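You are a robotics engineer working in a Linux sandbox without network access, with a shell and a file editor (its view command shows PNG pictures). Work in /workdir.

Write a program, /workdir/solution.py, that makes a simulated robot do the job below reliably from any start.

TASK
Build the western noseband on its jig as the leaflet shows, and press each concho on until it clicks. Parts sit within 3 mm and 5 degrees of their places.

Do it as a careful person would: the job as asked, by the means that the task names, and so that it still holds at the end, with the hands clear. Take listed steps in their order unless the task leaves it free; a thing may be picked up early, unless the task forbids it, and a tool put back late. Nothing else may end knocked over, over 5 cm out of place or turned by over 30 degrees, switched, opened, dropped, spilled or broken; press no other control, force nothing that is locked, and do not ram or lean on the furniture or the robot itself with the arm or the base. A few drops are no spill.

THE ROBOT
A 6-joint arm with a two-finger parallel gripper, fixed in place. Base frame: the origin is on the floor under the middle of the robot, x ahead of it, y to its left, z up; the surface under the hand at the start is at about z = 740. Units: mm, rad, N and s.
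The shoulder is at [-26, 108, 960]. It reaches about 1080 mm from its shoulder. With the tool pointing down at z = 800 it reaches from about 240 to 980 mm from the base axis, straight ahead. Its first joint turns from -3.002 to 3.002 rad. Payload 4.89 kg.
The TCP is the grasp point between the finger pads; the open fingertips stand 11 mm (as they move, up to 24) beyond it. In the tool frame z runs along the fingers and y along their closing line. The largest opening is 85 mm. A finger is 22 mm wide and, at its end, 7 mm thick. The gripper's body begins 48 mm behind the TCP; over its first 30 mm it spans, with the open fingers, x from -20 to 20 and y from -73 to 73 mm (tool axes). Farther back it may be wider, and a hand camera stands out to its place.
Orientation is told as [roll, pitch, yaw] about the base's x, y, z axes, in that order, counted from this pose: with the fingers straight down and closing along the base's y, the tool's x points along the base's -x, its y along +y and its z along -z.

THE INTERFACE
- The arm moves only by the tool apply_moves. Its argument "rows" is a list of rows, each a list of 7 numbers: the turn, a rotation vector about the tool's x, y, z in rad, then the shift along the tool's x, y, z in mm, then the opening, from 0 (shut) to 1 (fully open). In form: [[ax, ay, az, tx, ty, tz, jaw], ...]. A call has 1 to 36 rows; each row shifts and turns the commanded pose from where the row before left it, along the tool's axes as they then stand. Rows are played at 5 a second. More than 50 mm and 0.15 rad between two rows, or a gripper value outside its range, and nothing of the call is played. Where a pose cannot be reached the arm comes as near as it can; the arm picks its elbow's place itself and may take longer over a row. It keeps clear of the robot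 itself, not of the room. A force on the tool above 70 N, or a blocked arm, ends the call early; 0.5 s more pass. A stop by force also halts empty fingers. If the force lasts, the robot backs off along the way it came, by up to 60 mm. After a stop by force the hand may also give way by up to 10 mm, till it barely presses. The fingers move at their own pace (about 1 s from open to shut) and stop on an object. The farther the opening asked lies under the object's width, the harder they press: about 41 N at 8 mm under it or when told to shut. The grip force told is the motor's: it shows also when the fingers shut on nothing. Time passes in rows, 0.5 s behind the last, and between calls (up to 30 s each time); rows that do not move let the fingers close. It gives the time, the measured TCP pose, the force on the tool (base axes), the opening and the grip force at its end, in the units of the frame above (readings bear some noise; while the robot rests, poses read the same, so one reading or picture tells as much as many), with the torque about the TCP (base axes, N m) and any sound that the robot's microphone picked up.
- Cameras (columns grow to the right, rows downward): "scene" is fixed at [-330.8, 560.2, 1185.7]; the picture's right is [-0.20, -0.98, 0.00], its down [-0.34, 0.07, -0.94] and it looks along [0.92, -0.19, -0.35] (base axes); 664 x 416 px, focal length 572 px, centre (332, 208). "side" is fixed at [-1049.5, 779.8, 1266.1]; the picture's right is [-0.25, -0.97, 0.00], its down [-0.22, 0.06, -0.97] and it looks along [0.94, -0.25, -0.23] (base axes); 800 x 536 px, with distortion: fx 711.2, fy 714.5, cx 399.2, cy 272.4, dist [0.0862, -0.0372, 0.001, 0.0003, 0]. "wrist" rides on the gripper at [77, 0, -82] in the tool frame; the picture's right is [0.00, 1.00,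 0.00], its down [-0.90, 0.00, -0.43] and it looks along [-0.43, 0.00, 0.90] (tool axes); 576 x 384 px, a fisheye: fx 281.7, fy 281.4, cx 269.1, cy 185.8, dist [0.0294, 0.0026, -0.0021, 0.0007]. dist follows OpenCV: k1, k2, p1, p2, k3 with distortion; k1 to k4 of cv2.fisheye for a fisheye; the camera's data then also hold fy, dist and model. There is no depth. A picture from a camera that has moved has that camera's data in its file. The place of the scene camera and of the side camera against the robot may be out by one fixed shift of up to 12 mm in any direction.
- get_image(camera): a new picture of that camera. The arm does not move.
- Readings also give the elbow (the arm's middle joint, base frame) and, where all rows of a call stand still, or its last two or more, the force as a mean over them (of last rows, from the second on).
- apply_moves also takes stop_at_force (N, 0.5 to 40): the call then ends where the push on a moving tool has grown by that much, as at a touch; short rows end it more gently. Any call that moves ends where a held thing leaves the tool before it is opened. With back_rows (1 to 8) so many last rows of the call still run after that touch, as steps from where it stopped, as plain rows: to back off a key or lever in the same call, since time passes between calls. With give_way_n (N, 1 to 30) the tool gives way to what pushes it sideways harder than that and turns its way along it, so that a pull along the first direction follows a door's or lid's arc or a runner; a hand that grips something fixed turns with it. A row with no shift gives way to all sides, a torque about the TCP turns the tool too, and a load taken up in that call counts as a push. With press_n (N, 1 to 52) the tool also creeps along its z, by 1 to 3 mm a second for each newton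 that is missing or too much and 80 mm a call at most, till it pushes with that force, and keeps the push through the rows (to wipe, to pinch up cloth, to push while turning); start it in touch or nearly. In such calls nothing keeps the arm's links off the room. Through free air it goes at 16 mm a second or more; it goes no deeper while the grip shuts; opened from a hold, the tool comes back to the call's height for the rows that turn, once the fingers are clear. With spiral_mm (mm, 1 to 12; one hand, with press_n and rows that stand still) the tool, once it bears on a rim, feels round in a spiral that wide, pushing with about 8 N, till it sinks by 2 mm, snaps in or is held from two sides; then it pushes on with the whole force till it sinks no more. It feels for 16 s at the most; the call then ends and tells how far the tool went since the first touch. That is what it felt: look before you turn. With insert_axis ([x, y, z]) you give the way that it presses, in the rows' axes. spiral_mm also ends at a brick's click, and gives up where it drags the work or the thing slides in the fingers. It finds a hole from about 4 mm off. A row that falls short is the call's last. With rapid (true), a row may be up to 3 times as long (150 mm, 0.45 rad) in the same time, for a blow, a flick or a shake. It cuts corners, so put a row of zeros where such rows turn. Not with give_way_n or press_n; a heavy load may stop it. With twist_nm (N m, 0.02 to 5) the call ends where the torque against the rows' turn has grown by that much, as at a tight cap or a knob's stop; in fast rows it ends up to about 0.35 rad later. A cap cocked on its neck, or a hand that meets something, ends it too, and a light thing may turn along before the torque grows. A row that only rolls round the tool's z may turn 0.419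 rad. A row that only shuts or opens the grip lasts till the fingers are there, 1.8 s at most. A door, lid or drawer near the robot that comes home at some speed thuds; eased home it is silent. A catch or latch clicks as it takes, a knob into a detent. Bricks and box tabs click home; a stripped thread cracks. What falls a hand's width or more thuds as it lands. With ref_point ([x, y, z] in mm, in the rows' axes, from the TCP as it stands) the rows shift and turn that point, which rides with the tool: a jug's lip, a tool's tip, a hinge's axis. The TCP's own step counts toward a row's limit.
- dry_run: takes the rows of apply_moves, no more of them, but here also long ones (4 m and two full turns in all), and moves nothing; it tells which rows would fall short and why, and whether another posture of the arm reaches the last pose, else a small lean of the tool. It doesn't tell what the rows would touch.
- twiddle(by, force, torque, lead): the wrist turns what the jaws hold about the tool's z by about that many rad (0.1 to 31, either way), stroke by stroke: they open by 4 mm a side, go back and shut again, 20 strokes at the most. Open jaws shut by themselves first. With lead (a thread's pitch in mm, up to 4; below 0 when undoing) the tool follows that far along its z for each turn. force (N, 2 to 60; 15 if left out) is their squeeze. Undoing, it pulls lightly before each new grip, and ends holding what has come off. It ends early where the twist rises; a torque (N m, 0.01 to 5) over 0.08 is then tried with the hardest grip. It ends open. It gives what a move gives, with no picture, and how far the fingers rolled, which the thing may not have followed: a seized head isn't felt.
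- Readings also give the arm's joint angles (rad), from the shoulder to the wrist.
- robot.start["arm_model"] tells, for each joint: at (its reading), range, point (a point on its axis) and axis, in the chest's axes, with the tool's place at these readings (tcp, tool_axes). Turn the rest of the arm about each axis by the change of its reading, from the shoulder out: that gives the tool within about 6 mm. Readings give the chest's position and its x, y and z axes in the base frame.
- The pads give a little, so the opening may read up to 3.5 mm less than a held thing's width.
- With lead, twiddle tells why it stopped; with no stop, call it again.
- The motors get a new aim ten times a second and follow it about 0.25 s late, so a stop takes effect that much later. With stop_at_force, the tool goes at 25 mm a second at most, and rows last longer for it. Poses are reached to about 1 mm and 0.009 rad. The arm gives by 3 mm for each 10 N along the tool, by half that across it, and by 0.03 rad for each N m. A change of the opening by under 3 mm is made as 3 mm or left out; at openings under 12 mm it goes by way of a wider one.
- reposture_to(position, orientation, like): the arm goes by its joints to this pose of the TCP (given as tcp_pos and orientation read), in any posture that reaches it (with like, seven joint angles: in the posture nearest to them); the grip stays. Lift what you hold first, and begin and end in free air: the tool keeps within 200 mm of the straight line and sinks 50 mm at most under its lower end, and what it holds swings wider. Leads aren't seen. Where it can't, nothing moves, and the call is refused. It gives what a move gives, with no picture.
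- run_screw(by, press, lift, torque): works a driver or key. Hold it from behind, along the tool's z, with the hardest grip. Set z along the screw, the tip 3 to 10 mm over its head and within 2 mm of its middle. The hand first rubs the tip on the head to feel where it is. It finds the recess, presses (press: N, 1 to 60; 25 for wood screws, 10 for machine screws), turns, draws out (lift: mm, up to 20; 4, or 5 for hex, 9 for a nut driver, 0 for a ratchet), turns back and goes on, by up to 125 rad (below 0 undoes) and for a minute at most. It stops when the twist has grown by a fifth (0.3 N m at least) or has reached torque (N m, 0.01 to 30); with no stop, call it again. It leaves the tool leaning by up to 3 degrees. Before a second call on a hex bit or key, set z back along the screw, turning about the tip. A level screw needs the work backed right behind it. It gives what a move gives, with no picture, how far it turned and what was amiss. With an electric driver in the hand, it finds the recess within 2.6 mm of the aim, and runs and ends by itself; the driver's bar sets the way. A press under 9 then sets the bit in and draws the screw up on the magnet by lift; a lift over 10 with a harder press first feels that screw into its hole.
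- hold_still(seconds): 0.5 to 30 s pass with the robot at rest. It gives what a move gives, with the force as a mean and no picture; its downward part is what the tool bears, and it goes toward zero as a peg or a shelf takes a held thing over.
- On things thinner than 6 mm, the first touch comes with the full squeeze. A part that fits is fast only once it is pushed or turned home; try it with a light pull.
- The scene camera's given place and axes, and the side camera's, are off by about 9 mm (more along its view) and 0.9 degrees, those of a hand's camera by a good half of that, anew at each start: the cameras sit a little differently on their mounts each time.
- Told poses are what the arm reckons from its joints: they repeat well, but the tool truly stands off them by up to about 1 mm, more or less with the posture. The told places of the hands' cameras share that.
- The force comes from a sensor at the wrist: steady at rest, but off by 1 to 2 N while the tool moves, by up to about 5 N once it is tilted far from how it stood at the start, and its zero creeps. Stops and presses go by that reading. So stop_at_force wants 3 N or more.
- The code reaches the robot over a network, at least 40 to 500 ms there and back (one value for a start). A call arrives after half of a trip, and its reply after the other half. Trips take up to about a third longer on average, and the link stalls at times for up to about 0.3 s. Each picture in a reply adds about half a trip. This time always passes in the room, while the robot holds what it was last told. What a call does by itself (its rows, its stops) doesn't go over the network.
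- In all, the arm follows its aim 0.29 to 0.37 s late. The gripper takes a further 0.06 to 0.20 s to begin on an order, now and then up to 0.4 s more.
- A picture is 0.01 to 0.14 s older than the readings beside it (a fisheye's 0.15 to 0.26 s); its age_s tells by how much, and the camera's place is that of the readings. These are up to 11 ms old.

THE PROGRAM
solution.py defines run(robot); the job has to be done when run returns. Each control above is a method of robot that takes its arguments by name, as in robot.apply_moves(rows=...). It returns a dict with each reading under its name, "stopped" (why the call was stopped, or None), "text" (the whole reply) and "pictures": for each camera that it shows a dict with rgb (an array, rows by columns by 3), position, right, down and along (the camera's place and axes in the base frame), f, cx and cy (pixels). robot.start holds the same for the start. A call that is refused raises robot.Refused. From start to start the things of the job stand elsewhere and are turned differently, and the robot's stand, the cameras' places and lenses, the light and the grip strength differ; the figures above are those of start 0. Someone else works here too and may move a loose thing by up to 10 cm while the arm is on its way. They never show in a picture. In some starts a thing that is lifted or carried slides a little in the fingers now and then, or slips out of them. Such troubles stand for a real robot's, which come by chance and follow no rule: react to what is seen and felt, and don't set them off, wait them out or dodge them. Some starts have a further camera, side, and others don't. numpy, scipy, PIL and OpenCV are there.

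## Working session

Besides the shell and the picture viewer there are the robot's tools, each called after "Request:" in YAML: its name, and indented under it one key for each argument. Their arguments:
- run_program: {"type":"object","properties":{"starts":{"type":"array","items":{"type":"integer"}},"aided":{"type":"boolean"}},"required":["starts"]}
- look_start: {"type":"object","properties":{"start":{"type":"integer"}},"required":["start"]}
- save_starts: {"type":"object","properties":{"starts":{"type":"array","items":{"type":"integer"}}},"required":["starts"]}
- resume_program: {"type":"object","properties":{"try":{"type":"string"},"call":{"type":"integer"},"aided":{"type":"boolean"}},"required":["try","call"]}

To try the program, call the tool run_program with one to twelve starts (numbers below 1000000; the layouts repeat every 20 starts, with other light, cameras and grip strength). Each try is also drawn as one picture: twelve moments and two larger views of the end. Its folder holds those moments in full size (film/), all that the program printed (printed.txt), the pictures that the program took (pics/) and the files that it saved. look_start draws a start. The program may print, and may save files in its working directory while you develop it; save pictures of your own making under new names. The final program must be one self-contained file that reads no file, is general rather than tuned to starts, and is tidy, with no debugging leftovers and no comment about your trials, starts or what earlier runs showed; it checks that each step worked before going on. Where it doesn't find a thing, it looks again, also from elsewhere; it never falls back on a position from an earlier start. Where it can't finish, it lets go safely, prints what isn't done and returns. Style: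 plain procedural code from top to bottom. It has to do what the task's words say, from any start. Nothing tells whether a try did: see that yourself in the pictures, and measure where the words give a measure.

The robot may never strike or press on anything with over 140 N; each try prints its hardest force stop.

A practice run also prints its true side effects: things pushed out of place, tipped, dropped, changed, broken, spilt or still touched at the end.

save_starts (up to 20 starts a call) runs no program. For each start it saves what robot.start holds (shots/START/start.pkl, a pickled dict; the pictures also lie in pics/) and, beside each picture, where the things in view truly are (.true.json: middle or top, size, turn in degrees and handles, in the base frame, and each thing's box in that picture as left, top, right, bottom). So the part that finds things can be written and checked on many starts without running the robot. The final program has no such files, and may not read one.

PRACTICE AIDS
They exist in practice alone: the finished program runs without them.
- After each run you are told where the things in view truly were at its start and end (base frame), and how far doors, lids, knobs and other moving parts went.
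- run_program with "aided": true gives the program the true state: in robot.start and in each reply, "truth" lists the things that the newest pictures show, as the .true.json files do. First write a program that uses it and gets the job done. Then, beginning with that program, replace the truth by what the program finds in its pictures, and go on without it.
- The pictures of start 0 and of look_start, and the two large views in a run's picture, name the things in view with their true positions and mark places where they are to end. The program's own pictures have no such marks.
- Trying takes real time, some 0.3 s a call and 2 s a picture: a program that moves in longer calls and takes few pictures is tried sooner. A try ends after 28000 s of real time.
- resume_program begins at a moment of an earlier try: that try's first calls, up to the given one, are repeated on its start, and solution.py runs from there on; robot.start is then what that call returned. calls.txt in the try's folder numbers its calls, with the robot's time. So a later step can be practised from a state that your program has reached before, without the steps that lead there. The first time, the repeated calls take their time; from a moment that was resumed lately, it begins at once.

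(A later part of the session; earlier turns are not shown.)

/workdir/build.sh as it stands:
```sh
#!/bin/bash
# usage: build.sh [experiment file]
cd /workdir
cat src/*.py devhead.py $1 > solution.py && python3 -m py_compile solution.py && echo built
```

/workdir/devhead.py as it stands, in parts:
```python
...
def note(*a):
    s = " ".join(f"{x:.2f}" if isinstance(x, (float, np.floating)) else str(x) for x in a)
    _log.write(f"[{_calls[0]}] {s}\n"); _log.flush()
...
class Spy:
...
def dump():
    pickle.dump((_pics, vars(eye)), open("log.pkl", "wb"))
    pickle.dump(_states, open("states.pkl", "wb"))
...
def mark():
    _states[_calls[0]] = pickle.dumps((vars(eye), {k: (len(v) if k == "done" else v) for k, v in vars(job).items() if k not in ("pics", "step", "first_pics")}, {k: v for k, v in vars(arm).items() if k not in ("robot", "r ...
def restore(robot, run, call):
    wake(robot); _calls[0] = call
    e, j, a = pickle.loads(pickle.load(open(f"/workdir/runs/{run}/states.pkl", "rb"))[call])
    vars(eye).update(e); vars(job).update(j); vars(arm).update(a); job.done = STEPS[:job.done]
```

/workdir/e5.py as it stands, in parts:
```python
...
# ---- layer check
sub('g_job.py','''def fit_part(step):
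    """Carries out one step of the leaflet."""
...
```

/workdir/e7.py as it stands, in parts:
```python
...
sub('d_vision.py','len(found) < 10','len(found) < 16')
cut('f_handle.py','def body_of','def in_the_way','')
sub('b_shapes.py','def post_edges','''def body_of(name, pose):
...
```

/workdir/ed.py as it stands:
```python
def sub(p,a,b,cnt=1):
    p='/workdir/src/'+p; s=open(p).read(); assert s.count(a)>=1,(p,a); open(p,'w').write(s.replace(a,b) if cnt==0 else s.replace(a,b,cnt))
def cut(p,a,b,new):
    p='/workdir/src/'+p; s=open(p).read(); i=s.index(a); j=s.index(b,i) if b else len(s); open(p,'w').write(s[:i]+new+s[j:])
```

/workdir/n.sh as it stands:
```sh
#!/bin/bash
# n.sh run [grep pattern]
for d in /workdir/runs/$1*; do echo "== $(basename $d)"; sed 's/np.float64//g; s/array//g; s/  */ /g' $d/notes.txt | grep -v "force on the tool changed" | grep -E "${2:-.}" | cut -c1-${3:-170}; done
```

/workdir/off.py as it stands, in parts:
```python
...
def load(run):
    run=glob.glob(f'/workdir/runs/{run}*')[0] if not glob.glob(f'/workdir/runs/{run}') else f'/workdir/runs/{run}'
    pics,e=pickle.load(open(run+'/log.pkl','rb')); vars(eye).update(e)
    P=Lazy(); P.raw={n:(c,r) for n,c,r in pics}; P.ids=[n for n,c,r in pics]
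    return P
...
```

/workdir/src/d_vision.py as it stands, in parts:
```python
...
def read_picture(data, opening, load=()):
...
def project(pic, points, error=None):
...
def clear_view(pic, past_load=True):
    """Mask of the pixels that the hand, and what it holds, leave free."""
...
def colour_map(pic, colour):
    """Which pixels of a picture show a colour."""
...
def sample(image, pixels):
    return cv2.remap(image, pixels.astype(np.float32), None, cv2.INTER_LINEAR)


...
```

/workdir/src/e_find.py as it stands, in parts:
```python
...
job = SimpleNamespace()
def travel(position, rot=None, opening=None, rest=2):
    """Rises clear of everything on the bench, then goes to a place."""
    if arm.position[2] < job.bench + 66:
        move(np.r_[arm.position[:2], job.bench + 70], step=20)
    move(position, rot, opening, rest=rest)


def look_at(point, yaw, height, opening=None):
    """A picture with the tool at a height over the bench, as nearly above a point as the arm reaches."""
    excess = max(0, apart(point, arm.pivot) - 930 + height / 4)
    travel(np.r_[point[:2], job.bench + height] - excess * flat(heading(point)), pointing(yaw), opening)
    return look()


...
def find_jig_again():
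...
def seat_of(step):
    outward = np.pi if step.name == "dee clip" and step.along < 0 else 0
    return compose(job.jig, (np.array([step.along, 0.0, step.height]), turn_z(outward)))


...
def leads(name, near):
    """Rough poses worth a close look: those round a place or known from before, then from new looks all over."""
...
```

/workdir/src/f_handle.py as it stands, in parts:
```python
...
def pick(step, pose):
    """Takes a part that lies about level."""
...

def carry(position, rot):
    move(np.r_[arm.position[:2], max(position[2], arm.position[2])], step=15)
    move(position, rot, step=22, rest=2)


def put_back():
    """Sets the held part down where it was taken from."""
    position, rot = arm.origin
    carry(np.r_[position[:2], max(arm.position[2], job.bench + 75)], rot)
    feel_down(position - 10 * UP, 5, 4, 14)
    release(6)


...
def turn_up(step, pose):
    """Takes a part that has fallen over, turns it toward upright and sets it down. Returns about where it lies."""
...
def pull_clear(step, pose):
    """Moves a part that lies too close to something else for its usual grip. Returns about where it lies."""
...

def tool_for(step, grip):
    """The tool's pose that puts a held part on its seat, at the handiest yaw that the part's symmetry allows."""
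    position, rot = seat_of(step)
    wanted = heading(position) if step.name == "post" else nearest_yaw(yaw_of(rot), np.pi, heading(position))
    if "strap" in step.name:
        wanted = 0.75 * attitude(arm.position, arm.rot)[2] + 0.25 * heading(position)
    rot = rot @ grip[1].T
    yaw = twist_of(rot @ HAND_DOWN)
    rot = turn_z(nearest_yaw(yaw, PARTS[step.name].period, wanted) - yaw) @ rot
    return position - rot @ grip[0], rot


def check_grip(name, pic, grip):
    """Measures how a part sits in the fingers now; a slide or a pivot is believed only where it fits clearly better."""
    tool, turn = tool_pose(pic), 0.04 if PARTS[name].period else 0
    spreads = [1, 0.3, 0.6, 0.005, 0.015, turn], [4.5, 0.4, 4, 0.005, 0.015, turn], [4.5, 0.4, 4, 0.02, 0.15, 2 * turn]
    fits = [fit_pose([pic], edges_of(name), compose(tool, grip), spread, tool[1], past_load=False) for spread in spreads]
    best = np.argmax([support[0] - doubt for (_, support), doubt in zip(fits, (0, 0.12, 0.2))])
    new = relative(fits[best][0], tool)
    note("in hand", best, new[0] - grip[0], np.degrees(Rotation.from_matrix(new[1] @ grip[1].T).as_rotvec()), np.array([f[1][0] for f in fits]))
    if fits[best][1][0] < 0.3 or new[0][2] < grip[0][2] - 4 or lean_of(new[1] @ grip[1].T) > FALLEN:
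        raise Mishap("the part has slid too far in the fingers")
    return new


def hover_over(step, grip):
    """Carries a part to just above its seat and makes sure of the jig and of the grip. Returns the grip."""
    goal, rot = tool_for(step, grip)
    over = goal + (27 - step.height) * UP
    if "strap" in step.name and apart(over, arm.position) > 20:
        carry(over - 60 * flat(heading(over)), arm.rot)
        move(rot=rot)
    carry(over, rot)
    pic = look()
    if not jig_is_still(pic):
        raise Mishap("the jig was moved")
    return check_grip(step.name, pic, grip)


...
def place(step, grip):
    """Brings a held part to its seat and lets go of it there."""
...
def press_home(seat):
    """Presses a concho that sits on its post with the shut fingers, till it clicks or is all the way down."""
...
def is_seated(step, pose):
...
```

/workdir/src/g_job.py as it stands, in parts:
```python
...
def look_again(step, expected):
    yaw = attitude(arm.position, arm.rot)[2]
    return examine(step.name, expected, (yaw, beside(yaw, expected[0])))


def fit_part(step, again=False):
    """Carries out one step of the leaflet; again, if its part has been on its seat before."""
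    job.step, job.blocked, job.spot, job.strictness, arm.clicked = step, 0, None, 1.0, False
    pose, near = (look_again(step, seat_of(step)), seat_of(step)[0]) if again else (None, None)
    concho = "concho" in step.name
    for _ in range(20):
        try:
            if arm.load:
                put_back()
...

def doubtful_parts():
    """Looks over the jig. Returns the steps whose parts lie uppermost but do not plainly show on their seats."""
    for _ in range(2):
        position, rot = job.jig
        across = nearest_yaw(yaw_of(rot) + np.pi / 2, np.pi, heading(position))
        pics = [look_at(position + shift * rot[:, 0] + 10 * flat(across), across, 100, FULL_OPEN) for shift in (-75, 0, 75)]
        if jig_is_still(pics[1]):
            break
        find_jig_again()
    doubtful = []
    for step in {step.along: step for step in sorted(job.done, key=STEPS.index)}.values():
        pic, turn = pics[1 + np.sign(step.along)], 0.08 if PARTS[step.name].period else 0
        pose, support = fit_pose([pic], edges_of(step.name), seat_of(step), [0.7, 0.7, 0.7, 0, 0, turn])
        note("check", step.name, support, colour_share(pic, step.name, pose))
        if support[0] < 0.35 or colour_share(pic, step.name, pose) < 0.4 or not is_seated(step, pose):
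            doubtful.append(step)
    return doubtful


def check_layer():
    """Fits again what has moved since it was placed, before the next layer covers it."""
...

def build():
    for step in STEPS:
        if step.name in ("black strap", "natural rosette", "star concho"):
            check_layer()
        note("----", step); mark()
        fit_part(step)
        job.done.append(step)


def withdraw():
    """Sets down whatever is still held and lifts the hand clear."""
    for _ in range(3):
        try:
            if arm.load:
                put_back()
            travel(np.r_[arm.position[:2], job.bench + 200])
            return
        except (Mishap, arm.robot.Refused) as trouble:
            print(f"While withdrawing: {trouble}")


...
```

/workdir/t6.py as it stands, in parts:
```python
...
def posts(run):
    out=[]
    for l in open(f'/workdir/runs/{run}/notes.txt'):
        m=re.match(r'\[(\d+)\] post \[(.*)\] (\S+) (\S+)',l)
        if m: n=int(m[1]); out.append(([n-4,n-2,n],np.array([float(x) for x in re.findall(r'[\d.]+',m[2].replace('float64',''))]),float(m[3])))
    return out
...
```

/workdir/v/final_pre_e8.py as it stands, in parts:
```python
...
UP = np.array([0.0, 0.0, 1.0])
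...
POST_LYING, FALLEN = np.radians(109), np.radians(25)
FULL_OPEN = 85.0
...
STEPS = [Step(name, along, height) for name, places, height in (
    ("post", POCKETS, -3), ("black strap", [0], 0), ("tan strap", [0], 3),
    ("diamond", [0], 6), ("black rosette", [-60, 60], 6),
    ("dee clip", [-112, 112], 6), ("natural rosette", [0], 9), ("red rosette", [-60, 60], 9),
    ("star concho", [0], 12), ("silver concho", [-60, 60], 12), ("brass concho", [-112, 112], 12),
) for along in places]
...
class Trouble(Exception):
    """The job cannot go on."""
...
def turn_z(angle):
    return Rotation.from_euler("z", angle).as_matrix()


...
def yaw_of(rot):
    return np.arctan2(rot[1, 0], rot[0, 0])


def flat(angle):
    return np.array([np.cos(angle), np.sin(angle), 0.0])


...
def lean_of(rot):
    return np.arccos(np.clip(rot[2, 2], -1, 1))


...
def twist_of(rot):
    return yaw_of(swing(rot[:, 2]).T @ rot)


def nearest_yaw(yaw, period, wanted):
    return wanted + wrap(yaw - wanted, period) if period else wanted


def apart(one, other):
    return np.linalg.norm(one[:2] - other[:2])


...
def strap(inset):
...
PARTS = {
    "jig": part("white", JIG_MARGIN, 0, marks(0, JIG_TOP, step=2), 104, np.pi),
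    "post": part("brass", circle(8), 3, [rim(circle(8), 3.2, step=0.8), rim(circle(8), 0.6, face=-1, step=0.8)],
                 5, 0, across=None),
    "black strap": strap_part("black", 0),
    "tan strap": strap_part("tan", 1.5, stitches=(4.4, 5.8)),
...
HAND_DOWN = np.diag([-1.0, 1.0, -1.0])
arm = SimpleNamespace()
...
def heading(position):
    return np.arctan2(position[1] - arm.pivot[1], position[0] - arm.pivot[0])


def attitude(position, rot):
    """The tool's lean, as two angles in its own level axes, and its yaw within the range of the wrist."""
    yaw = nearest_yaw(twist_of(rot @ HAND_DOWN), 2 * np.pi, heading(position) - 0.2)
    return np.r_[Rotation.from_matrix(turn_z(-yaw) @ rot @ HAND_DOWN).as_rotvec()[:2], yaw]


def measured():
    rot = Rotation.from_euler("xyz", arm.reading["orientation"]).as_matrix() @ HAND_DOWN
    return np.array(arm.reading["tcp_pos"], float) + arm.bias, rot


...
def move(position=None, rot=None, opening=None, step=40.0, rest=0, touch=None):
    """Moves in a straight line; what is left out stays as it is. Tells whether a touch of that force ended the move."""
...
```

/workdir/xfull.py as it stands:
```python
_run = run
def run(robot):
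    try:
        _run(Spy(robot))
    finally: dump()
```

```bash
cd /workdir && cat > e10.py <<'EOF'
from ed import *
cut('f_handle.py','def carry(','def put_back','''def carry(position, rot):
    """Lifts the held part till its lowest point is as high as it will be on arrival, then takes it there."""
    dip = max(0, (arm.load[0] @ rot[2]).min() - (arm.load[0] @ arm.rot[2]).min())
    move(np.r_[arm.position[:2], max(position[2] + dip, arm.position[2])], step=15)
    move(position, rot, step=22, rest=2)


''')
cut('f_handle.py','def tool_for(','def check_grip','''def tool_at(pose, grip, period, wanted):
    """The tool's pose that gives a held part a pose, as near a wanted yaw as the part's symmetry allows."""
    rot = pose[1] @ grip[1].T
    yaw = twist_of(rot @ HAND_DOWN)
    rot = turn_z(nearest_yaw(yaw, period, wanted) - yaw) @ rot
    return pose[0] - rot @ grip[0], rot


def tool_for(step, grip):
    """The tool's pose that puts a held part on its seat, at the handiest yaw."""
    position, rot = seat_of(step)
    wanted = heading(position) if step.name == "post" else nearest_yaw(yaw_of(rot), np.pi, heading(position))
    if "strap" in step.name:
        wanted = 0.75 * attitude(arm.position, arm.rot)[2] + 0.25 * heading(position)
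    return tool_at((position, rot), grip, PARTS[step.name].period, wanted)


''')
sub('f_handle.py','''        carry(over - 60 * flat(heading(over)), arm.rot)
''','''        unturned = turn_z(attitude(arm.position, arm.rot)[2] - attitude(over, rot)[2]) @ rot
        carry(over - 60 * flat(heading(over)), unturned)
''')
cut('g_job.py','def fit_part(','def doubtful_parts','''def look_across_jig(along, height):
    position, rot = job.jig
    across = nearest_yaw(yaw_of(rot) + np.pi / 2, np.pi, heading(position))
    return look_at(position + along * rot[:, 0] + 10 * flat(across), across, height, FULL_OPEN)


def posts_show():
    """Whether every post stands out against the black strap."""
    pic = look_across_jig(0, 110)
    shanks = np.array([seat_of(step)[0] + np.arange(10, 18)[:, None] * UP for step in STEPS if step.name == "post"])
    note("posts", sample(colour_map(pic, "black") * clear_view(pic), project(pic, shanks)).mean(1))
    return sample(colour_map(pic, "black") * clear_view(pic), project(pic, shanks)).mean(1).max() < 0.55


def fit_part(step, again=False):
    """Carries out one step of the leaflet; again, if its part has been on its seat before.

    Returns False if the black strap had to go back to where it was found, as something is wrong with the posts.
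    """
    job.step, job.blocked, job.spot, job.strictness, arm.clicked = step, 0, None, 1.0, False
    pose, near = (look_again(step, seat_of(step)), seat_of(step)[0]) if again else (None, None)
    concho, on_loose_posts = "concho" in step.name, step.name == "black strap"
    home, misfits = None, 0
    for _ in range(20):
        try:
            if arm.load:
                misfits += 1
                put_back()
                find_jig_again()
            pose = pose or find(step, near)
            home, near, seat = home or pose, pose[0], seat_of(step)
            seated = is_seated(step, pose)
            if concho and arm.clicked and apart(near, seat[0]) < 3:
                return True
            if seated and concho:
                press_home(seat)
                pose = look_again(step, seat)
            elif seated and (not on_loose_posts or posts_show()):
                return True
            elif job.blocked % 3 == 2 or lean_of(pose[1]) > FALLEN:
                expected = pull_clear(step, pose) if job.blocked % 3 == 2 else turn_up(step, pose)
                near, pose = expected[0], look_again(step, expected)
            elif on_loose_posts and (seated or misfits >= 2):
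                arm.origin = tool_at(home, pick(step, pose), np.pi, heading(home[0]))
                put_back()
                job.leads[step.name] = [home]
                return False
            else:
                place(step, pick(step, pose))
                near, pose, misfits = seat[0], look_again(step, seat), misfits + 1
        except Mishap as mishap:
            print(f"{step.name}: {mishap}")
            note("MISHAP", mishap)
            pose = None
            if arm.lost is not None:
                near, arm.lost = arm.lost, None
                move(opening=PARTS[step.name].width + 14, rest=1)
            elif not arm.load:
                job.blocked += 1
    raise Trouble(f"the {step.name} could not be fitted")


''')
sub('g_job.py','''        position, rot = job.jig
        across = nearest_yaw(yaw_of(rot) + np.pi / 2, np.pi, heading(position))
        pics = [look_at(position + shift * rot[:, 0] + 10 * flat(across), across, 100, FULL_OPEN) for shift in (-75, 0, 75)]
''','''        pics = [look_across_jig(along, 100) for along in (-75, 0, 75)]
''')
cut('g_job.py','def build(','def withdraw','''def build():
    for step in STEPS:
        for _ in range(4):
            if step.name in ("black strap", "natural rosette", "star concho"):
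                check_layer()
            note("----", step); mark()
            if fit_part(step):
                job.done.append(step)
                break
        else:
            raise Trouble(f"the {step.name} does not go onto the posts")


''')
EOF
python3 e10.py && cat > x6.py <<'EOF'
import json
RUN, STATE, CALL, N, NEAR = json.load(open("/workdir/x6.json"))
def run(robot):
    global find, STEPS, print
    robot = Spy(robot)
    print = lambda *a: note("PRINT", *a)
    try:
        restore(robot, RUN, STATE); _calls[0] = CALL
        arm.position, arm.rot = measured(); arm.opening = min(85, arm.reading["gripper_width"]); arm.load = []
        raw = pickle.load(open(f"/workdir/runs/{RUN}/log.pkl", "rb"))[0][:8]
        job.pics = job.first_pics = [read_picture(dict(c, rgb=cv2.imdecode(c["rgb"], 1)), 85) for _, c, r in raw]
        first, _find = [arm.position] if NEAR is None else [np.array(NEAR, float)] if NEAR else [], find
        find = lambda step, near=None: _find(step, first.pop() if first else near)
        for step in STEPS[len(job.done):][:N]:
            for k in range(4):
                if k: check_layer()
                note("----", step)
                if fit_part(step): break
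            job.done.append(step)
        travel(np.r_[arm.position[:2], job.bench + 200])
    finally: dump()
EOF
echo '["031_start104", 199, 214, 2, null]' > x6.json; ./build.sh x6.py
```

```text
built
```

Request:
resume_program:
  try: "031_start104"
  call: 214

```text
start 104: the program ran to its end; ended at 491 s after 59 calls; force stops 0; side effects: none; picture: runs/032_start104/film.png
truly, at the start (base frame, mm): noseband jig middle [596.0, 383.0, 750.0], turned 51.0 degrees; rivet post middle [154.0, 589.0, 745.0], turned 78.0 degrees; rivet post middle [361.0, 515.0, 759.0], turned 33.0 degrees; rivet post middle [248.0, 498.0, 745.0], turned 77.0 degrees; rivet post middle [211.0, 672.0, 759.0], turned -140.0 degrees; rivet post middle [279.0, 593.0, 759.0], turned -164.0 degrees; black backing strap middle [412.0, 730.0, 760.0], turned -45.0 degrees; tan stitched strap middle [840.0, 274.0, 760.0], turned -45.0 degrees; turquoise diamond middle [779.0, 214.0, 759.0], turned -45.0 degrees; black rosette middle [286.0, 735.0, 759.0], turned -45.0 degrees; black rosette middle [710.0, 283.0, 759.0], turned -45.0 degrees; red rosette middle [351.0, 670.0, 759.0], turned -45.0 degrees; red rosette middle [849.0, 144.0, 759.0], turned -45.0 degrees; natural rosette middle [416.0, 605.0, 759.0], turned -45.0 degrees; dee clip middle [260.0, 651.0, 761.0], turned -45.0 degrees; dee clip middle [337.0, 573.0, 761.0], turned -45.0 degrees
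truly, at the end (base frame, mm): noseband jig middle [596.0, 383.0, 750.0], turned 51.0 degrees; rivet post middle [527.0, 295.0, 767.0], turned 100.0 degrees; rivet post middle [667.0, 470.0, 767.0], turned 12.0 degrees; rivet post middle [634.0, 429.0, 767.0], turned 104.0 degrees; rivet post middle [559.0, 336.0, 767.0], turned 176.0 degrees; rivet post middle [597.0, 383.0, 767.0], turned 163.0 degrees; black backing strap middle [597.0, 382.0, 762.0], turned -129.0 degrees; tan stitched strap middle [597.0, 383.0, 765.0], turned -129.0 degrees; turquoise diamond middle [779.0, 214.0, 759.0], turned -45.0 degrees; black rosette middle [286.0, 735.0, 759.0], turned -45.0 degrees; black rosette middle [710.0, 283.0, 759.0], turned -45.0 degrees; red rosette middle [351.0, 670.0, 759.0], turned -45.0 degrees; red rosette middle [849.0, 144.0, 759.0], turned -45.0 degrees; natural rosette middle [418.0, 605.0, 759.0], turned -46.0 degrees; dee clip middle [260.0, 651.0, 761.0], turned -45.0 degrees; dee clip middle [337.0, 573.0, 761.0], turned -45.0 degrees
```

```bash
cd /workdir && ./n.sh 032 "posts|examine|MISH"; cat >> x6.py <<'EOF'
EOF
cat > x7.py <<'EOF'
# resume with the strap on a fallen post; home is given by hand as the real run would have had it
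exec(open("/workdir/x6.py").read())
_tool_at = tool_at
def tool_at(pose, grip, period, wanted):
    import inspect
    if inspect.stack()[1].function == "fit_part":
        pose = np.array([412.7, 730.4, 758.79]), turn_z(np.radians(135.3)); wanted = heading(pose[0])
        globals()["_home"] = pose
    return _tool_at(pose, grip, period, wanted)
_check = check_layer
def check_layer():
    job.leads["black strap"] = [_home]; _check()
EOF
echo '["031_start104", 199, 245, 1, null]' > x6.json; ./build.sh x7.py
```

```text
== 032_start104
[222] examine black strap (([456.06, 629.87, 757.15]), (137.2), (7.7)) 0.78 1.00
[245] examine black strap (([597.53, 382.15, 760.73]), (51.6), (0.0)) 0.83 1.00
[247] posts [0. 0. 0. 0. 0.]
[251] examine tan strap (([840.45, 274.37, 759.82]), (135.4), (0.0)) 0.67 1.00
[272] examine tan strap (([596.44, 383.11, 765.27]), (51.7), (0.0)) 0.67 1.00
built
```

Request:
resume_program:
  try: "031_start104"
  call: 245

```text
start 104: the program ran to its end; ended at 835 s after 211 calls; force stops 0; side effects: none; picture: runs/033_start104/film.png
truly, at the start (base frame, mm): noseband jig middle [596.0, 383.0, 750.0], turned 51.0 degrees; rivet post middle [154.0, 589.0, 745.0], turned 78.0 degrees; rivet post middle [361.0, 515.0, 759.0], turned 33.0 degrees; rivet post middle [248.0, 498.0, 745.0], turned 77.0 degrees; rivet post middle [211.0, 672.0, 759.0], turned -140.0 degrees; rivet post middle [279.0, 593.0, 759.0], turned -164.0 degrees; black backing strap middle [412.0, 730.0, 760.0], turned -45.0 degrees; tan stitched strap middle [840.0, 274.0, 760.0], turned -45.0 degrees; turquoise diamond middle [779.0, 214.0, 759.0], turned -45.0 degrees; black rosette middle [286.0, 735.0, 759.0], turned -45.0 degrees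; black rosette middle [710.0, 283.0, 759.0], turned -45.0 degrees; red rosette middle [351.0, 670.0, 759.0], turned -45.0 degrees; red rosette middle [849.0, 144.0, 759.0], turned -45.0 degrees; natural rosette middle [416.0, 605.0, 759.0], turned -45.0 degrees; dee clip middle [260.0, 651.0, 761.0], turned -45.0 degrees; dee clip middle [337.0, 573.0, 761.0], turned -45.0 degrees
truly, at the end (base frame, mm): noseband jig middle [596.0, 383.0, 750.0], turned 51.0 degrees; rivet post middle [527.0, 295.0, 767.0], turned 99.0 degrees; rivet post middle [666.0, 470.0, 767.0], turned 11.0 degrees; rivet post middle [634.0, 429.0, 767.0], turned 104.0 degrees; rivet post middle [559.0, 336.0, 767.0], turned 175.0 degrees; rivet post middle [596.0, 383.0, 767.0], turned -33.0 degrees; black backing strap middle [597.0, 383.0, 762.0], turned -128.0 degrees; tan stitched strap middle [842.0, 272.0, 760.0], turned -45.0 degrees; turquoise diamond middle [784.0, 201.0, 759.0], turned -15.0 degrees; black rosette middle [286.0, 735.0, 759.0], turned -45.0 degrees; black rosette middle [712.0, 281.0, 759.0], turned -45.0 degrees; red rosette middle [351.0, 670.0, 759.0], turned -45.0 degrees; red rosette middle [850.0, 142.0, 759.0], turned -45.0 degrees; natural rosette middle [418.0, 605.0, 759.0], turned -45.0 degrees; dee clip middle [260.0, 651.0, 761.0], turned -45.0 degrees; dee clip middle [337.0, 573.0, 761.0], turned -45.0 degrees
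```

```bash
cd /workdir && ./n.sh 033 "examine|MISH|spot|stand|gripped|----|posts|!|check" 170 | tail -42
```

```text
[245] ---- Step(name='black strap', along=0, height=0)
[253] examine black strap (([606.52, 382.69, 760.72]), (100.2), (0.0)) 0.77 1.00
[258] gripped black strap [607.15 383.14 775.04] o[0.0, 0.0, 1.751] F[-1.9, -0.6, 8.4] w73.9/27.2 [606.52 382.69 773.22] 2.62
[270] examine black strap (([596.82, 383.35, 760.54]), (51.7), (0.0)) 0.83 0.99
[272] posts [0. 0. 1. 0. 0.]
[277] gripped black strap [597.56 383.41 774.73] o[0.0, 0.0, 0.904] F[-1.3, -0.7, 8.6] w73.9/26.7 [596.82 383.35 773.04] 2.39
[289] check post [0.57] 0.98
[289] check post [0.59] 1.00
[289] check post [0.54] 0.00
[289] check post [0.56] 1.00
[289] check post [0.64] 0.99
[289] ---- Step(name='post', along=0, height=-3)
[293] examine post (([596.64, 383.22, 757.24]), (51.5), (0.0)) 0.42 0.00
[301] examine post (([706.89, 364.19, 748.36]), (-10.4), (109.3)) 0.53 0.99
[309] clear spot [268.76 574.92 744.54] 53.59 True
[313] MISHAP something is in the way of the fingers
[322] examine post (([707.36, 363.85, 748.49]), (11.4), (108.3)) 0.54 0.98
[327] MISHAP something is in the way of the fingers
[336] examine post (([706.9 , 364.16, 749.1 ]), (-10.5), (109.2)) 0.56 1.00
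[349] gripped post [700.84 362.87 763.86] o[0.0, 0.002, -0.883] F[-0.2, 2.6, 0.4] w14.1/27.6 [700.79 362.35 763.84] 2.31
[350] ! [700.94 362.47 777.36] o[-0.002, 0.0, -0.883] F[0.7, 0.5, -0.9] w0.0/21.9 ['stopped in row 2: the held thing left the tool; the commanded pose is now the measured
[350] MISHAP the part slipped out of the fingers
[360] examine post (([665.4 , 220.41, 755.12]), (1.9), (47.6)) 0.44 0.90
[364] examine post (([770.86, 228.31, 757.49]), (-11.3), (106.6)) 0.51 0.98
[377] gripped post [770.86 238.09 772.62] o[-0.002, -0.002, -1.251] F[0.2, 1.1, 0.6] w4.8/25.5 [770.62 238.54 772.93] 2.29
[382] stand [-1.61 -3.81 -2.46] [0.7, 1.0, -0.1]
[389] examine post (([262.56, 579.12, 756.97]), (7.8), (111.3)) 0.52 0.98
[394] gripped post [255.49 562.38 772.79] o[-0.002, 0.002, 1.152] F[0.4, 0.8, 0.0] w4.8/25.3 [255.1 562.51 772.54] None
[399] stand [-0.53 0.29 -4.86] [0.3, -0.5, -1.2]
[406] examine post (([269.55, 574.06, 749.04]), (0.0), (0.0)) 0.65 1.00
[410] gripped post [273.9 576.06 780.73] o[0.005, -0.002, 0.424] F[0.4, 1.0, -0.6] w4.8/25.6 [274.12 576.1 780.93] None
[423] examine post (([596.65, 383.29, 757.04]), (51.5), (0.0)) 0.61 0.99
[429] check post [0.54] 0.99
[429] check post [0.64] 1.00
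[429] check post [0.56] 1.00
[429] check post [0.61] 1.00
[429] check post [0.64] 1.00
[429] ---- Step(name='black strap', along=0, height=0)
[433] examine black strap (([412.8 , 729.87, 758.98]), (135.6), (0.0)) 0.77 1.00
[437] gripped black strap [412.86 730.42 771.28] o[0.002, 0.003, 2.37] F[0.5, 1.4, 1.9] w73.9/27.7 [412.8 729.87 771.48] None
[453] examine black strap (([597.46, 383.3 , 760.39]), (52.0), (0.0)) 0.85 0.99
[455] posts [0. 0. 0. 0. 0.]
```

```bash
cd /workdir
./build.sh xfull.py
```

```text
built
```

Request:
run_program:
  starts: [106,107,108,109,110,111,112,113]

```text
start 106: the program ran to its end; ended at 1040 s after 578 calls; force stops 0; side effects: none; picture: runs/034_start106/film.png
truly, at the start (base frame, mm): noseband jig middle [605.0, 491.0, 750.0], turned -45.0 degrees; rivet post middle [210.0, 675.0, 759.0], turned -45.0 degrees; rivet post middle [355.0, 511.0, 759.0], turned -8.0 degrees; rivet post middle [202.0, 611.0, 745.0], turned 76.0 degrees; rivet post middle [267.0, 606.0, 759.0], turned 133.0 degrees; rivet post middle [231.0, 708.0, 759.0], turned 32.0 degrees; black backing strap middle [448.0, 766.0, 760.0], turned -45.0 degrees; tan stitched strap middle [870.0, 304.0, 760.0], turned -44.0 degrees; turquoise diamond middle [810.0, 243.0, 759.0], turned -44.0 degrees; black rosette middle [322.0, 770.0, 759.0], turned -45.0 degrees; black rosette middle [740.0, 312.0, 759.0], turned -44.0 degrees; red rosette middle [387.0, 705.0, 759.0], turned -45.0 degrees; red rosette middle [880.0, 174.0, 759.0], turned -44.0 degrees; natural rosette middle [452.0, 640.0, 759.0], turned -45.0 degrees; dee clip middle [295.0, 686.0, 761.0], turned -45.0 degrees; dee clip middle [373.0, 609.0, 761.0],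 turned -45.0 degrees
truly, at the end (base frame, mm): noseband jig middle [605.0, 491.0, 750.0], turned -45.0 degrees; rivet post middle [526.0, 571.0, 767.0], turned -72.0 degrees; rivet post middle [684.0, 412.0, 767.0], turned -34.0 degrees; rivet post middle [605.0, 491.0, 767.0], turned 108.0 degrees; rivet post middle [647.0, 449.0, 767.0], turned 98.0 degrees; rivet post middle [562.0, 534.0, 767.0], turned 1.0 degrees; black backing strap middle [605.0, 492.0, 762.0], turned -45.0 degrees; tan stitched strap middle [605.0, 492.0, 765.0], turned -45.0 degrees; turquoise diamond middle [605.0, 491.0, 768.0], turned 135.0 degrees; black rosette middle [647.0, 449.0, 768.0], turned -144.0 degrees; black rosette middle [562.0, 534.0, 768.0], turned 53.0 degrees; red rosette middle [562.0, 534.0, 771.0], turned 17.0 degrees; red rosette middle [647.0, 449.0, 771.0], turned -103.0 degrees; natural rosette middle [605.0, 492.0, 771.0], turned -144.0 degrees; dee clip middle [694.0, 402.0, 770.0], turned -45.0 degrees; dee clip middle [515.0, 582.0, 770.0], turned 135.0 degrees
The noseband is complete.

start 107: the program ran to its end; ended at 1252 s after 619 calls; force stops 0; side effects: none; picture: runs/034_start107/film.png
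truly, at the start (base frame, mm): noseband jig middle [675.0, 421.0, 750.0], turned -45.0 degrees; rivet post middle [376.0, 433.0, 745.0], turned -46.0 degrees; rivet post middle [288.0, 535.0, 750.0], turned 57.0 degrees; rivet post middle [451.0, 458.0, 759.0], turned 45.0 degrees; rivet post middle [236.0, 578.0, 745.0], turned 78.0 degrees; rivet post middle [320.0, 561.0, 759.0], turned -176.0 degrees; black backing strap middle [518.0, 695.0, 760.0], turned -45.0 degrees; tan stitched strap middle [950.0, 264.0, 760.0], turned -45.0 degrees; turquoise diamond middle [889.0, 203.0, 759.0], turned -45.0 degrees; black rosette middle [392.0, 699.0, 759.0], turned -45.0 degrees; black rosette middle [820.0, 272.0, 759.0], turned -45.0 degrees; red rosette middle [458.0, 634.0, 759.0], turned -45.0 degrees; red rosette middle [958.0, 134.0, 759.0], turned -45.0 degrees; natural rosette middle [523.0, 569.0, 759.0], turned -45.0 degrees; dee clip middle [366.0, 616.0, 761.0], turned -45.0 degrees; dee clip middle [443.0, 538.0, 761.0], turned -45.0 degrees
truly, at the end (base frame, mm): noseband jig middle [675.0, 421.0, 750.0], turned -45.0 degrees; rivet post middle [718.0, 378.0, 767.0], turned -170.0 degrees; rivet post middle [633.0, 463.0, 767.0], turned 32.0 degrees; rivet post middle [755.0, 342.0, 767.0], turned 21.0 degrees; rivet post middle [596.0, 501.0, 767.0], turned 101.0 degrees; rivet post middle [676.0, 421.0, 767.0], turned 148.0 degrees; black backing strap middle [676.0, 421.0, 762.0], turned -45.0 degrees; tan stitched strap middle [675.0, 421.0, 765.0], turned -45.0 degrees; turquoise diamond middle [676.0, 420.0, 768.0], turned 135.0 degrees; black rosette middle [718.0, 378.0, 768.0], turned -144.0 degrees; black rosette middle [633.0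, 463.0, 768.0], turned -105.0 degrees; red rosette middle [633.0, 464.0, 771.0], turned -144.0 degrees; red rosette middle [718.0, 378.0, 771.0], turned -84.0 degrees; natural rosette middle [676.0, 421.0, 771.0], turned -145.0 degrees; dee clip middle [766.0, 332.0, 770.0], turned -44.0 degrees; dee clip middle [585.0, 512.0, 770.0], turned 133.0 degrees
The noseband is complete.

start 108: the program ran to its end; ended at 443 s after 276 calls; force stops 0; side effects: none; picture: runs/034_start108/film.png
truly, at the start (base frame, mm): noseband jig middle [661.0, 483.0, 750.0], turned 46.0 degrees; rivet post middle [260.0, 624.0, 745.0], turned -47.0 degrees; rivet post middle [201.0, 691.0, 750.0], turned 57.0 degrees; rivet post middle [285.0, 708.0, 759.0], turned -153.0 degrees; rivet post middle [288.0, 605.0, 750.0], turned 52.0 degrees; rivet post middle [394.0, 541.0, 759.0], turned 23.0 degrees; black backing strap middle [483.0, 801.0, 760.0], turned -45.0 degrees; tan stitched strap middle [917.0, 335.0, 760.0], turned -43.0 degrees; turquoise diamond middle [858.0, 273.0, 759.0], turned -43.0 degrees; black rosette middle [357.0, 805.0, 759.0], turned -45.0 degrees; black rosette middle [787.0, 340.0, 759.0], turned -43.0 degrees; red rosette middle [422.0, 740.0, 759.0], turned -45.0 degrees; red rosette middle [929.0, 205.0, 759.0], turned -43.0 degrees; natural rosette middle [487.0, 675.0, 759.0], turned -45.0 degrees; dee clip middle [330.0, 722.0, 761.0], turned -45.0 degrees; dee clip middle [408.0, 644.0, 761.0], turned -45.0 degrees
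truly, at the end (base frame, mm): noseband jig middle [661.0, 483.0, 750.0], turned 46.0 degrees; rivet post middle [662.0, 483.0, 767.0], turned -145.0 degrees; rivet post middle [583.0, 403.0, 767.0], turned 17.0 degrees; rivet post middle [619.0, 440.0, 767.0], turned 172.0 degrees; rivet post middle [704.0, 526.0, 767.0], turned 23.0 degrees; rivet post middle [740.0, 563.0, 767.0], turned 6.0 degrees; black backing strap middle [661.0, 484.0, 762.0], turned -135.0 degrees; tan stitched strap middle [926.0, 348.0, 758.0], turned -44.0 degrees; turquoise diamond middle [855.0, 271.0, 759.0], turned -43.0 degrees; black rosette middle [357.0, 805.0, 759.0], turned -45.0 degrees; black rosette middle [783.0, 338.0, 759.0], turned -43.0 degrees; red rosette middle [422.0, 740.0, 759.0], turned -45.0 degrees; red rosette middle [926.0, 204.0, 759.0], turned -43.0 degrees; natural rosette middle [487.0, 675.0, 759.0], turned -45.0 degrees; dee clip middle [330.0, 722.0, 761.0], turned -45.0 degrees; dee clip middle [408.0, 644.0, 761.0], turned -45.0 degrees
post: the part slipped out of the fingers
black strap: the part slipped out of the fingers
tan strap: the fingers missed the part
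Stopped: a part lies out of reach. Not done: tan strap, diamond, black rosette, black rosette, dee clip, dee clip, natural rosette, red rosette, red rosette, star concho, silver concho, silver concho, brass concho, brass concho

start 109: the program ran to its end; ended at 1010 s after 589 calls; force stops 0; side effects: none; picture: runs/034_start109/film.png
truly, at the start (base frame, mm): noseband jig middle [640.0, 456.0, 750.0], turned -45.0 degrees; rivet post middle [325.0, 518.0, 759.0], turned 156.0 degrees; rivet post middle [272.0, 583.0, 759.0], turned 70.0 degrees; rivet post middle [262.0, 677.0, 759.0], turned 112.0 degrees; rivet post middle [383.0, 503.0, 759.0], turned -150.0 degrees; rivet post middle [358.0, 605.0, 759.0], turned 114.0 degrees; black backing strap middle [483.0, 730.0, 760.0], turned -45.0 degrees; tan stitched strap middle [919.0, 263.0, 760.0], turned -47.0 degrees; turquoise diamond middle [856.0, 205.0, 759.0], turned -47.0 degrees; black rosette middle [357.0, 735.0, 759.0], turned -45.0 degrees; black rosette middle [789.0, 277.0, 759.0], turned -47.0 degrees; red rosette middle [422.0, 670.0, 759.0], turned -45.0 degrees; red rosette middle [922.0, 133.0, 759.0], turned -47.0 degrees; natural rosette middle [487.0, 605.0, 759.0], turned -45.0 degrees; dee clip middle [330.0, 651.0, 761.0], turned -45.0 degrees; dee clip middle [408.0, 573.0, 761.0], turned -45.0 degrees
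truly, at the end (base frame, mm): noseband jig middle [640.0, 456.0, 750.0], turned -45.0 degrees; rivet post middle [683.0, 414.0, 767.0], turned 127.0 degrees; rivet post middle [598.0, 499.0, 767.0], turned 43.0 degrees; rivet post middle [561.0, 536.0, 767.0], turned 84.0 degrees; rivet post middle [720.0, 377.0, 767.0], turned -178.0 degrees; rivet post middle [640.0, 456.0, 767.0], turned 90.0 degrees; black backing strap middle [640.0, 456.0, 762.0], turned -45.0 degrees; tan stitched strap middle [641.0, 456.0, 765.0], turned -45.0 degrees; turquoise diamond middle [640.0, 456.0, 768.0], turned 135.0 degrees; black rosette middle [683.0, 414.0, 768.0], turned -164.0 degrees; black rosette middle [598.0, 499.0, 768.0], turned -125.0 degrees; red rosette middle [683.0, 414.0, 771.0], turned -144.0 degrees; red rosette middle [597.0, 499.0, 771.0], turned -84.0 degrees; natural rosette middle [640.0, 456.0, 771.0], turned -125.0 degrees; dee clip middle [550.0, 547.0, 770.0], turned 135.0 degrees; dee clip middle [731.0, 367.0, 770.0], turned -45.0 degrees
star concho: the part slipped out of the fingers
The noseband is complete.

start 110: the program ran to its end; ended at 1072 s after 579 calls; force stops 0; side effects: none; picture: runs/034_start110/film.png
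truly, at the start (base frame, mm): noseband jig middle [607.0, 366.0, 750.0], turned -132.0 degrees; rivet post middle [270.0, 569.0, 759.0], turned -167.0 degrees; rivet post middle [348.0, 406.0, 752.0], turned 164.0 degrees; rivet post middle [361.0, 530.0, 759.0], turned 13.0 degrees; rivet post middle [411.0, 446.0, 759.0], turned 61.0 degrees; rivet post middle [316.0, 438.0, 750.0], turned 85.0 degrees; black backing strap middle [483.0, 660.0, 760.0], turned -45.0 degrees; tan stitched strap middle [883.0, 239.0, 760.0], turned -43.0 degrees; turquoise diamond middle [824.0, 176.0, 759.0], turned -43.0 degrees; black rosette middle [357.0, 664.0, 759.0], turned -45.0 degrees; black rosette middle [753.0, 243.0, 759.0], turned -43.0 degrees; red rosette middle [422.0, 599.0, 759.0], turned -45.0 degrees; red rosette middle [896.0, 109.0, 759.0], turned -43.0 degrees; natural rosette middle [487.0, 534.0, 759.0], turned -45.0 degrees; dee clip middle [330.0, 580.0, 761.0], turned -45.0 degrees; dee clip middle [408.0, 503.0, 761.0], turned -45.0 degrees
truly, at the end (base frame, mm): noseband jig middle [607.0, 366.0, 750.0], turned -132.0 degrees; rivet post middle [684.0, 448.0, 767.0], turned 158.0 degrees; rivet post middle [568.0, 321.0, 767.0], turned 60.0 degrees; rivet post middle [649.0, 410.0, 767.0], turned -11.0 degrees; rivet post middle [532.0, 283.0, 767.0], turned 38.0 degrees; rivet post middle [608.0, 366.0, 767.0], turned 59.0 degrees; black backing strap middle [608.0, 365.0, 762.0], turned -133.0 degrees; tan stitched strap middle [608.0, 366.0, 765.0], turned -132.0 degrees; turquoise diamond middle [608.0, 366.0, 768.0], turned -132.0 degrees; black rosette middle [568.0, 321.0, 768.0], turned -71.0 degrees; black rosette middle [649.0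, 410.0, 768.0], turned -32.0 degrees; red rosette middle [649.0, 410.0, 771.0], turned -51.0 degrees; red rosette middle [567.0, 322.0, 771.0], turned 7.0 degrees; natural rosette middle [608.0, 366.0, 771.0], turned -32.0 degrees; dee clip middle [693.0, 460.0, 770.0], turned 49.0 degrees; dee clip middle [521.0, 272.0, 770.0], turned -133.0 degrees
The noseband is complete.

start 111: the program ran to its end; ended at 1078 s after 639 calls; force stops 0; side effects: none; picture: runs/034_start111/film.png
truly, at the start (base frame, mm): noseband jig middle [605.0, 350.0, 750.0], turned -45.0 degrees; rivet post middle [212.0, 467.0, 750.0], turned -65.0 degrees; rivet post middle [257.0, 427.0, 752.0], turned -115.0 degrees; rivet post middle [312.0, 473.0, 759.0], turned -9.0 degrees; rivet post middle [191.0, 515.0, 759.0], turned 115.0 degrees; rivet post middle [290.0, 396.0, 750.0], turned -171.0 degrees; black backing strap middle [448.0, 624.0, 760.0], turned -45.0 degrees; tan stitched strap middle [870.0, 164.0, 760.0], turned -45.0 degrees; turquoise diamond middle [809.0, 103.0, 759.0], turned -45.0 degrees; black rosette middle [322.0, 629.0, 759.0], turned -45.0 degrees; black rosette middle [740.0, 173.0, 759.0], turned -45.0 degrees; red rosette middle [387.0, 564.0, 759.0], turned -45.0 degrees; red rosette middle [878.0, 34.0, 759.0], turned -45.0 degrees; natural rosette middle [452.0, 499.0, 759.0], turned -45.0 degrees; dee clip middle [295.0, 545.0, 761.0], turned -45.0 degrees; dee clip middle [373.0, 467.0, 761.0], turned -45.0 degrees
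truly, at the end (base frame, mm): noseband jig middle [605.0, 350.0, 750.0], turned -45.0 degrees; rivet post middle [563.0, 393.0, 767.0], turned -100.0 degrees; rivet post middle [605.0, 350.0, 767.0], turned 122.0 degrees; rivet post middle [647.0, 308.0, 767.0], turned -57.0 degrees; rivet post middle [526.0, 430.0, 767.0], turned 80.0 degrees; rivet post middle [685.0, 271.0, 767.0], turned 148.0 degrees; black backing strap middle [605.0, 350.0, 762.0], turned -45.0 degrees; tan stitched strap middle [606.0, 351.0, 765.0], turned -45.0 degrees; turquoise diamond middle [605.0, 350.0, 768.0], turned 134.0 degrees; black rosette middle [648.0, 308.0, 768.0], turned -144.0 degrees; black rosette middle [563.0, 393.0, 768.0], turned -85.0 degrees; red rosette middle [563.0, 393.0, 771.0], turned -163.0 degrees; red rosette middle [647.0, 308.0, 771.0], turned -84.0 degrees; natural rosette middle [605.0, 350.0, 771.0], turned -145.0 degrees; dee clip middle [695.0, 260.0, 770.0], turned -45.0 degrees; dee clip middle [515.0, 441.0, 770.0], turned 134.0 degrees
post: the part slipped out of the fingers
The noseband is complete.

start 112: the program ran to its end; ended at 1265 s after 664 calls; force stops 0; side effects: none; picture: runs/034_start112/film.png
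truly, at the start (base frame, mm): noseband jig middle [553.0, 499.0, 750.0], turned -125.0 degrees; rivet post middle [139.0, 673.0, 745.0], turned -49.0 degrees; rivet post middle [219.0, 638.0, 759.0], turned 51.0 degrees; rivet post middle [373.0, 588.0, 759.0], turned -161.0 degrees; rivet post middle [218.0, 709.0, 759.0], turned -53.0 degrees; rivet post middle [234.0, 580.0, 745.0], turned -165.0 degrees; black backing strap middle [412.0, 801.0, 760.0], turned -45.0 degrees; tan stitched strap middle [841.0, 337.0, 760.0], turned -47.0 degrees; turquoise diamond middle [777.0, 279.0, 759.0], turned -47.0 degrees; black rosette middle [286.0, 805.0, 759.0], turned -45.0 degrees; black rosette middle [711.0, 351.0, 759.0], turned -47.0 degrees; red rosette middle [351.0, 740.0, 759.0], turned -45.0 degrees; red rosette middle [844.0, 207.0, 759.0], turned -47.0 degrees; natural rosette middle [416.0, 675.0, 759.0], turned -45.0 degrees; dee clip middle [260.0, 722.0, 761.0], turned -45.0 degrees; dee clip middle [337.0, 644.0, 761.0], turned -45.0 degrees
truly, at the end (base frame, mm): noseband jig middle [553.0, 499.0, 750.0], turned -125.0 degrees; rivet post middle [618.0, 591.0, 767.0], turned -137.0 degrees; rivet post middle [553.0, 499.0, 767.0], turned 21.0 degrees; rivet post middle [489.0, 408.0, 767.0], turned -179.0 degrees; rivet post middle [588.0, 548.0, 767.0], turned -83.0 degrees; rivet post middle [519.0, 451.0, 767.0], turned -47.0 degrees; black backing strap middle [553.0, 499.0, 762.0], turned -125.0 degrees; tan stitched strap middle [554.0, 500.0, 765.0], turned -125.0 degrees; turquoise diamond middle [554.0, 499.0, 768.0], turned -125.0 degrees; black rosette middle [588.0, 548.0, 768.0], turned -44.0 degrees; black rosette middle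 [519.0, 450.0, 768.0], turned -6.0 degrees; red rosette middle [588.0, 549.0, 771.0], turned -63.0 degrees; red rosette middle [519.0, 451.0, 771.0], turned -25.0 degrees; natural rosette middle [553.0, 499.0, 771.0], turned -43.0 degrees; dee clip middle [480.0, 395.0, 770.0], turned -126.0 degrees; dee clip middle [626.0, 603.0, 770.0], turned 56.0 degrees
diamond: the part slipped out of the fingers
The noseband is complete.

start 113: the program ran to its end; ended at 1346 s after 671 calls; force stops 0; side effects: none; picture: runs/034_start113/film.png
truly, at the start (base frame, mm): noseband jig middle [543.0, 371.0, 750.0], turned -133.0 degrees; rivet post middle [161.0, 617.0, 759.0], turned 104.0 degrees; rivet post middle [233.0, 477.0, 759.0], turned -115.0 degrees; rivet post middle [166.0, 509.0, 745.0], turned 124.0 degrees; rivet post middle [141.0, 539.0, 750.0], turned -178.0 degrees; rivet post middle [194.0, 578.0, 759.0], turned -91.0 degrees; black backing strap middle [377.0, 695.0, 760.0], turned -45.0 degrees; tan stitched strap middle [778.0, 258.0, 760.0], turned -47.0 degrees; turquoise diamond middle [715.0, 199.0, 759.0], turned -47.0 degrees; black rosette middle [251.0, 699.0, 759.0], turned -45.0 degrees; black rosette middle [648.0, 270.0, 759.0], turned -47.0 degrees; red rosette middle [316.0, 634.0, 759.0], turned -45.0 degrees; red rosette middle [782.0, 127.0, 759.0], turned -47.0 degrees; natural rosette middle [381.0, 569.0, 759.0], turned -45.0 degrees; dee clip middle [224.0, 616.0, 761.0], turned -45.0 degrees; dee clip middle [302.0, 538.0, 761.0], turned -45.0 degrees
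truly, at the end (base frame, mm): noseband jig middle [543.0, 371.0, 750.0], turned -133.0 degrees; rivet post middle [620.0, 453.0, 767.0], turned 62.0 degrees; rivet post middle [467.0, 289.0, 767.0], turned -148.0 degrees; rivet post middle [544.0, 371.0, 767.0], turned 58.0 degrees; rivet post middle [584.0, 415.0, 767.0], turned 141.0 degrees; rivet post middle [503.0, 327.0, 767.0], turned -129.0 degrees; black backing strap middle [544.0, 372.0, 762.0], turned -133.0 degrees; tan stitched strap middle [544.0, 372.0, 765.0], turned -133.0 degrees; turquoise diamond middle [544.0, 371.0, 768.0], turned -133.0 degrees; black rosette middle [502.0, 327.0, 768.0], turned -52.0 degrees; black rosette middle [584.0, 415.0, 768.0], turned -35.0 degrees; red rosette middle [584.0, 415.0, 771.0], turned -53.0 degrees; red rosette middle [503.0, 327.0, 771.0], turned 9.0 degrees; natural rosette middle [544.0, 371.0, 771.0], turned -72.0 degrees; dee clip middle [457.0, 278.0, 770.0], turned -134.0 degrees; dee clip middle [630.0, 464.0, 770.0], turned 46.0 degrees
post: the part slipped out of the fingers
red rosette: the part does not go onto its seat
The noseband is complete.
```

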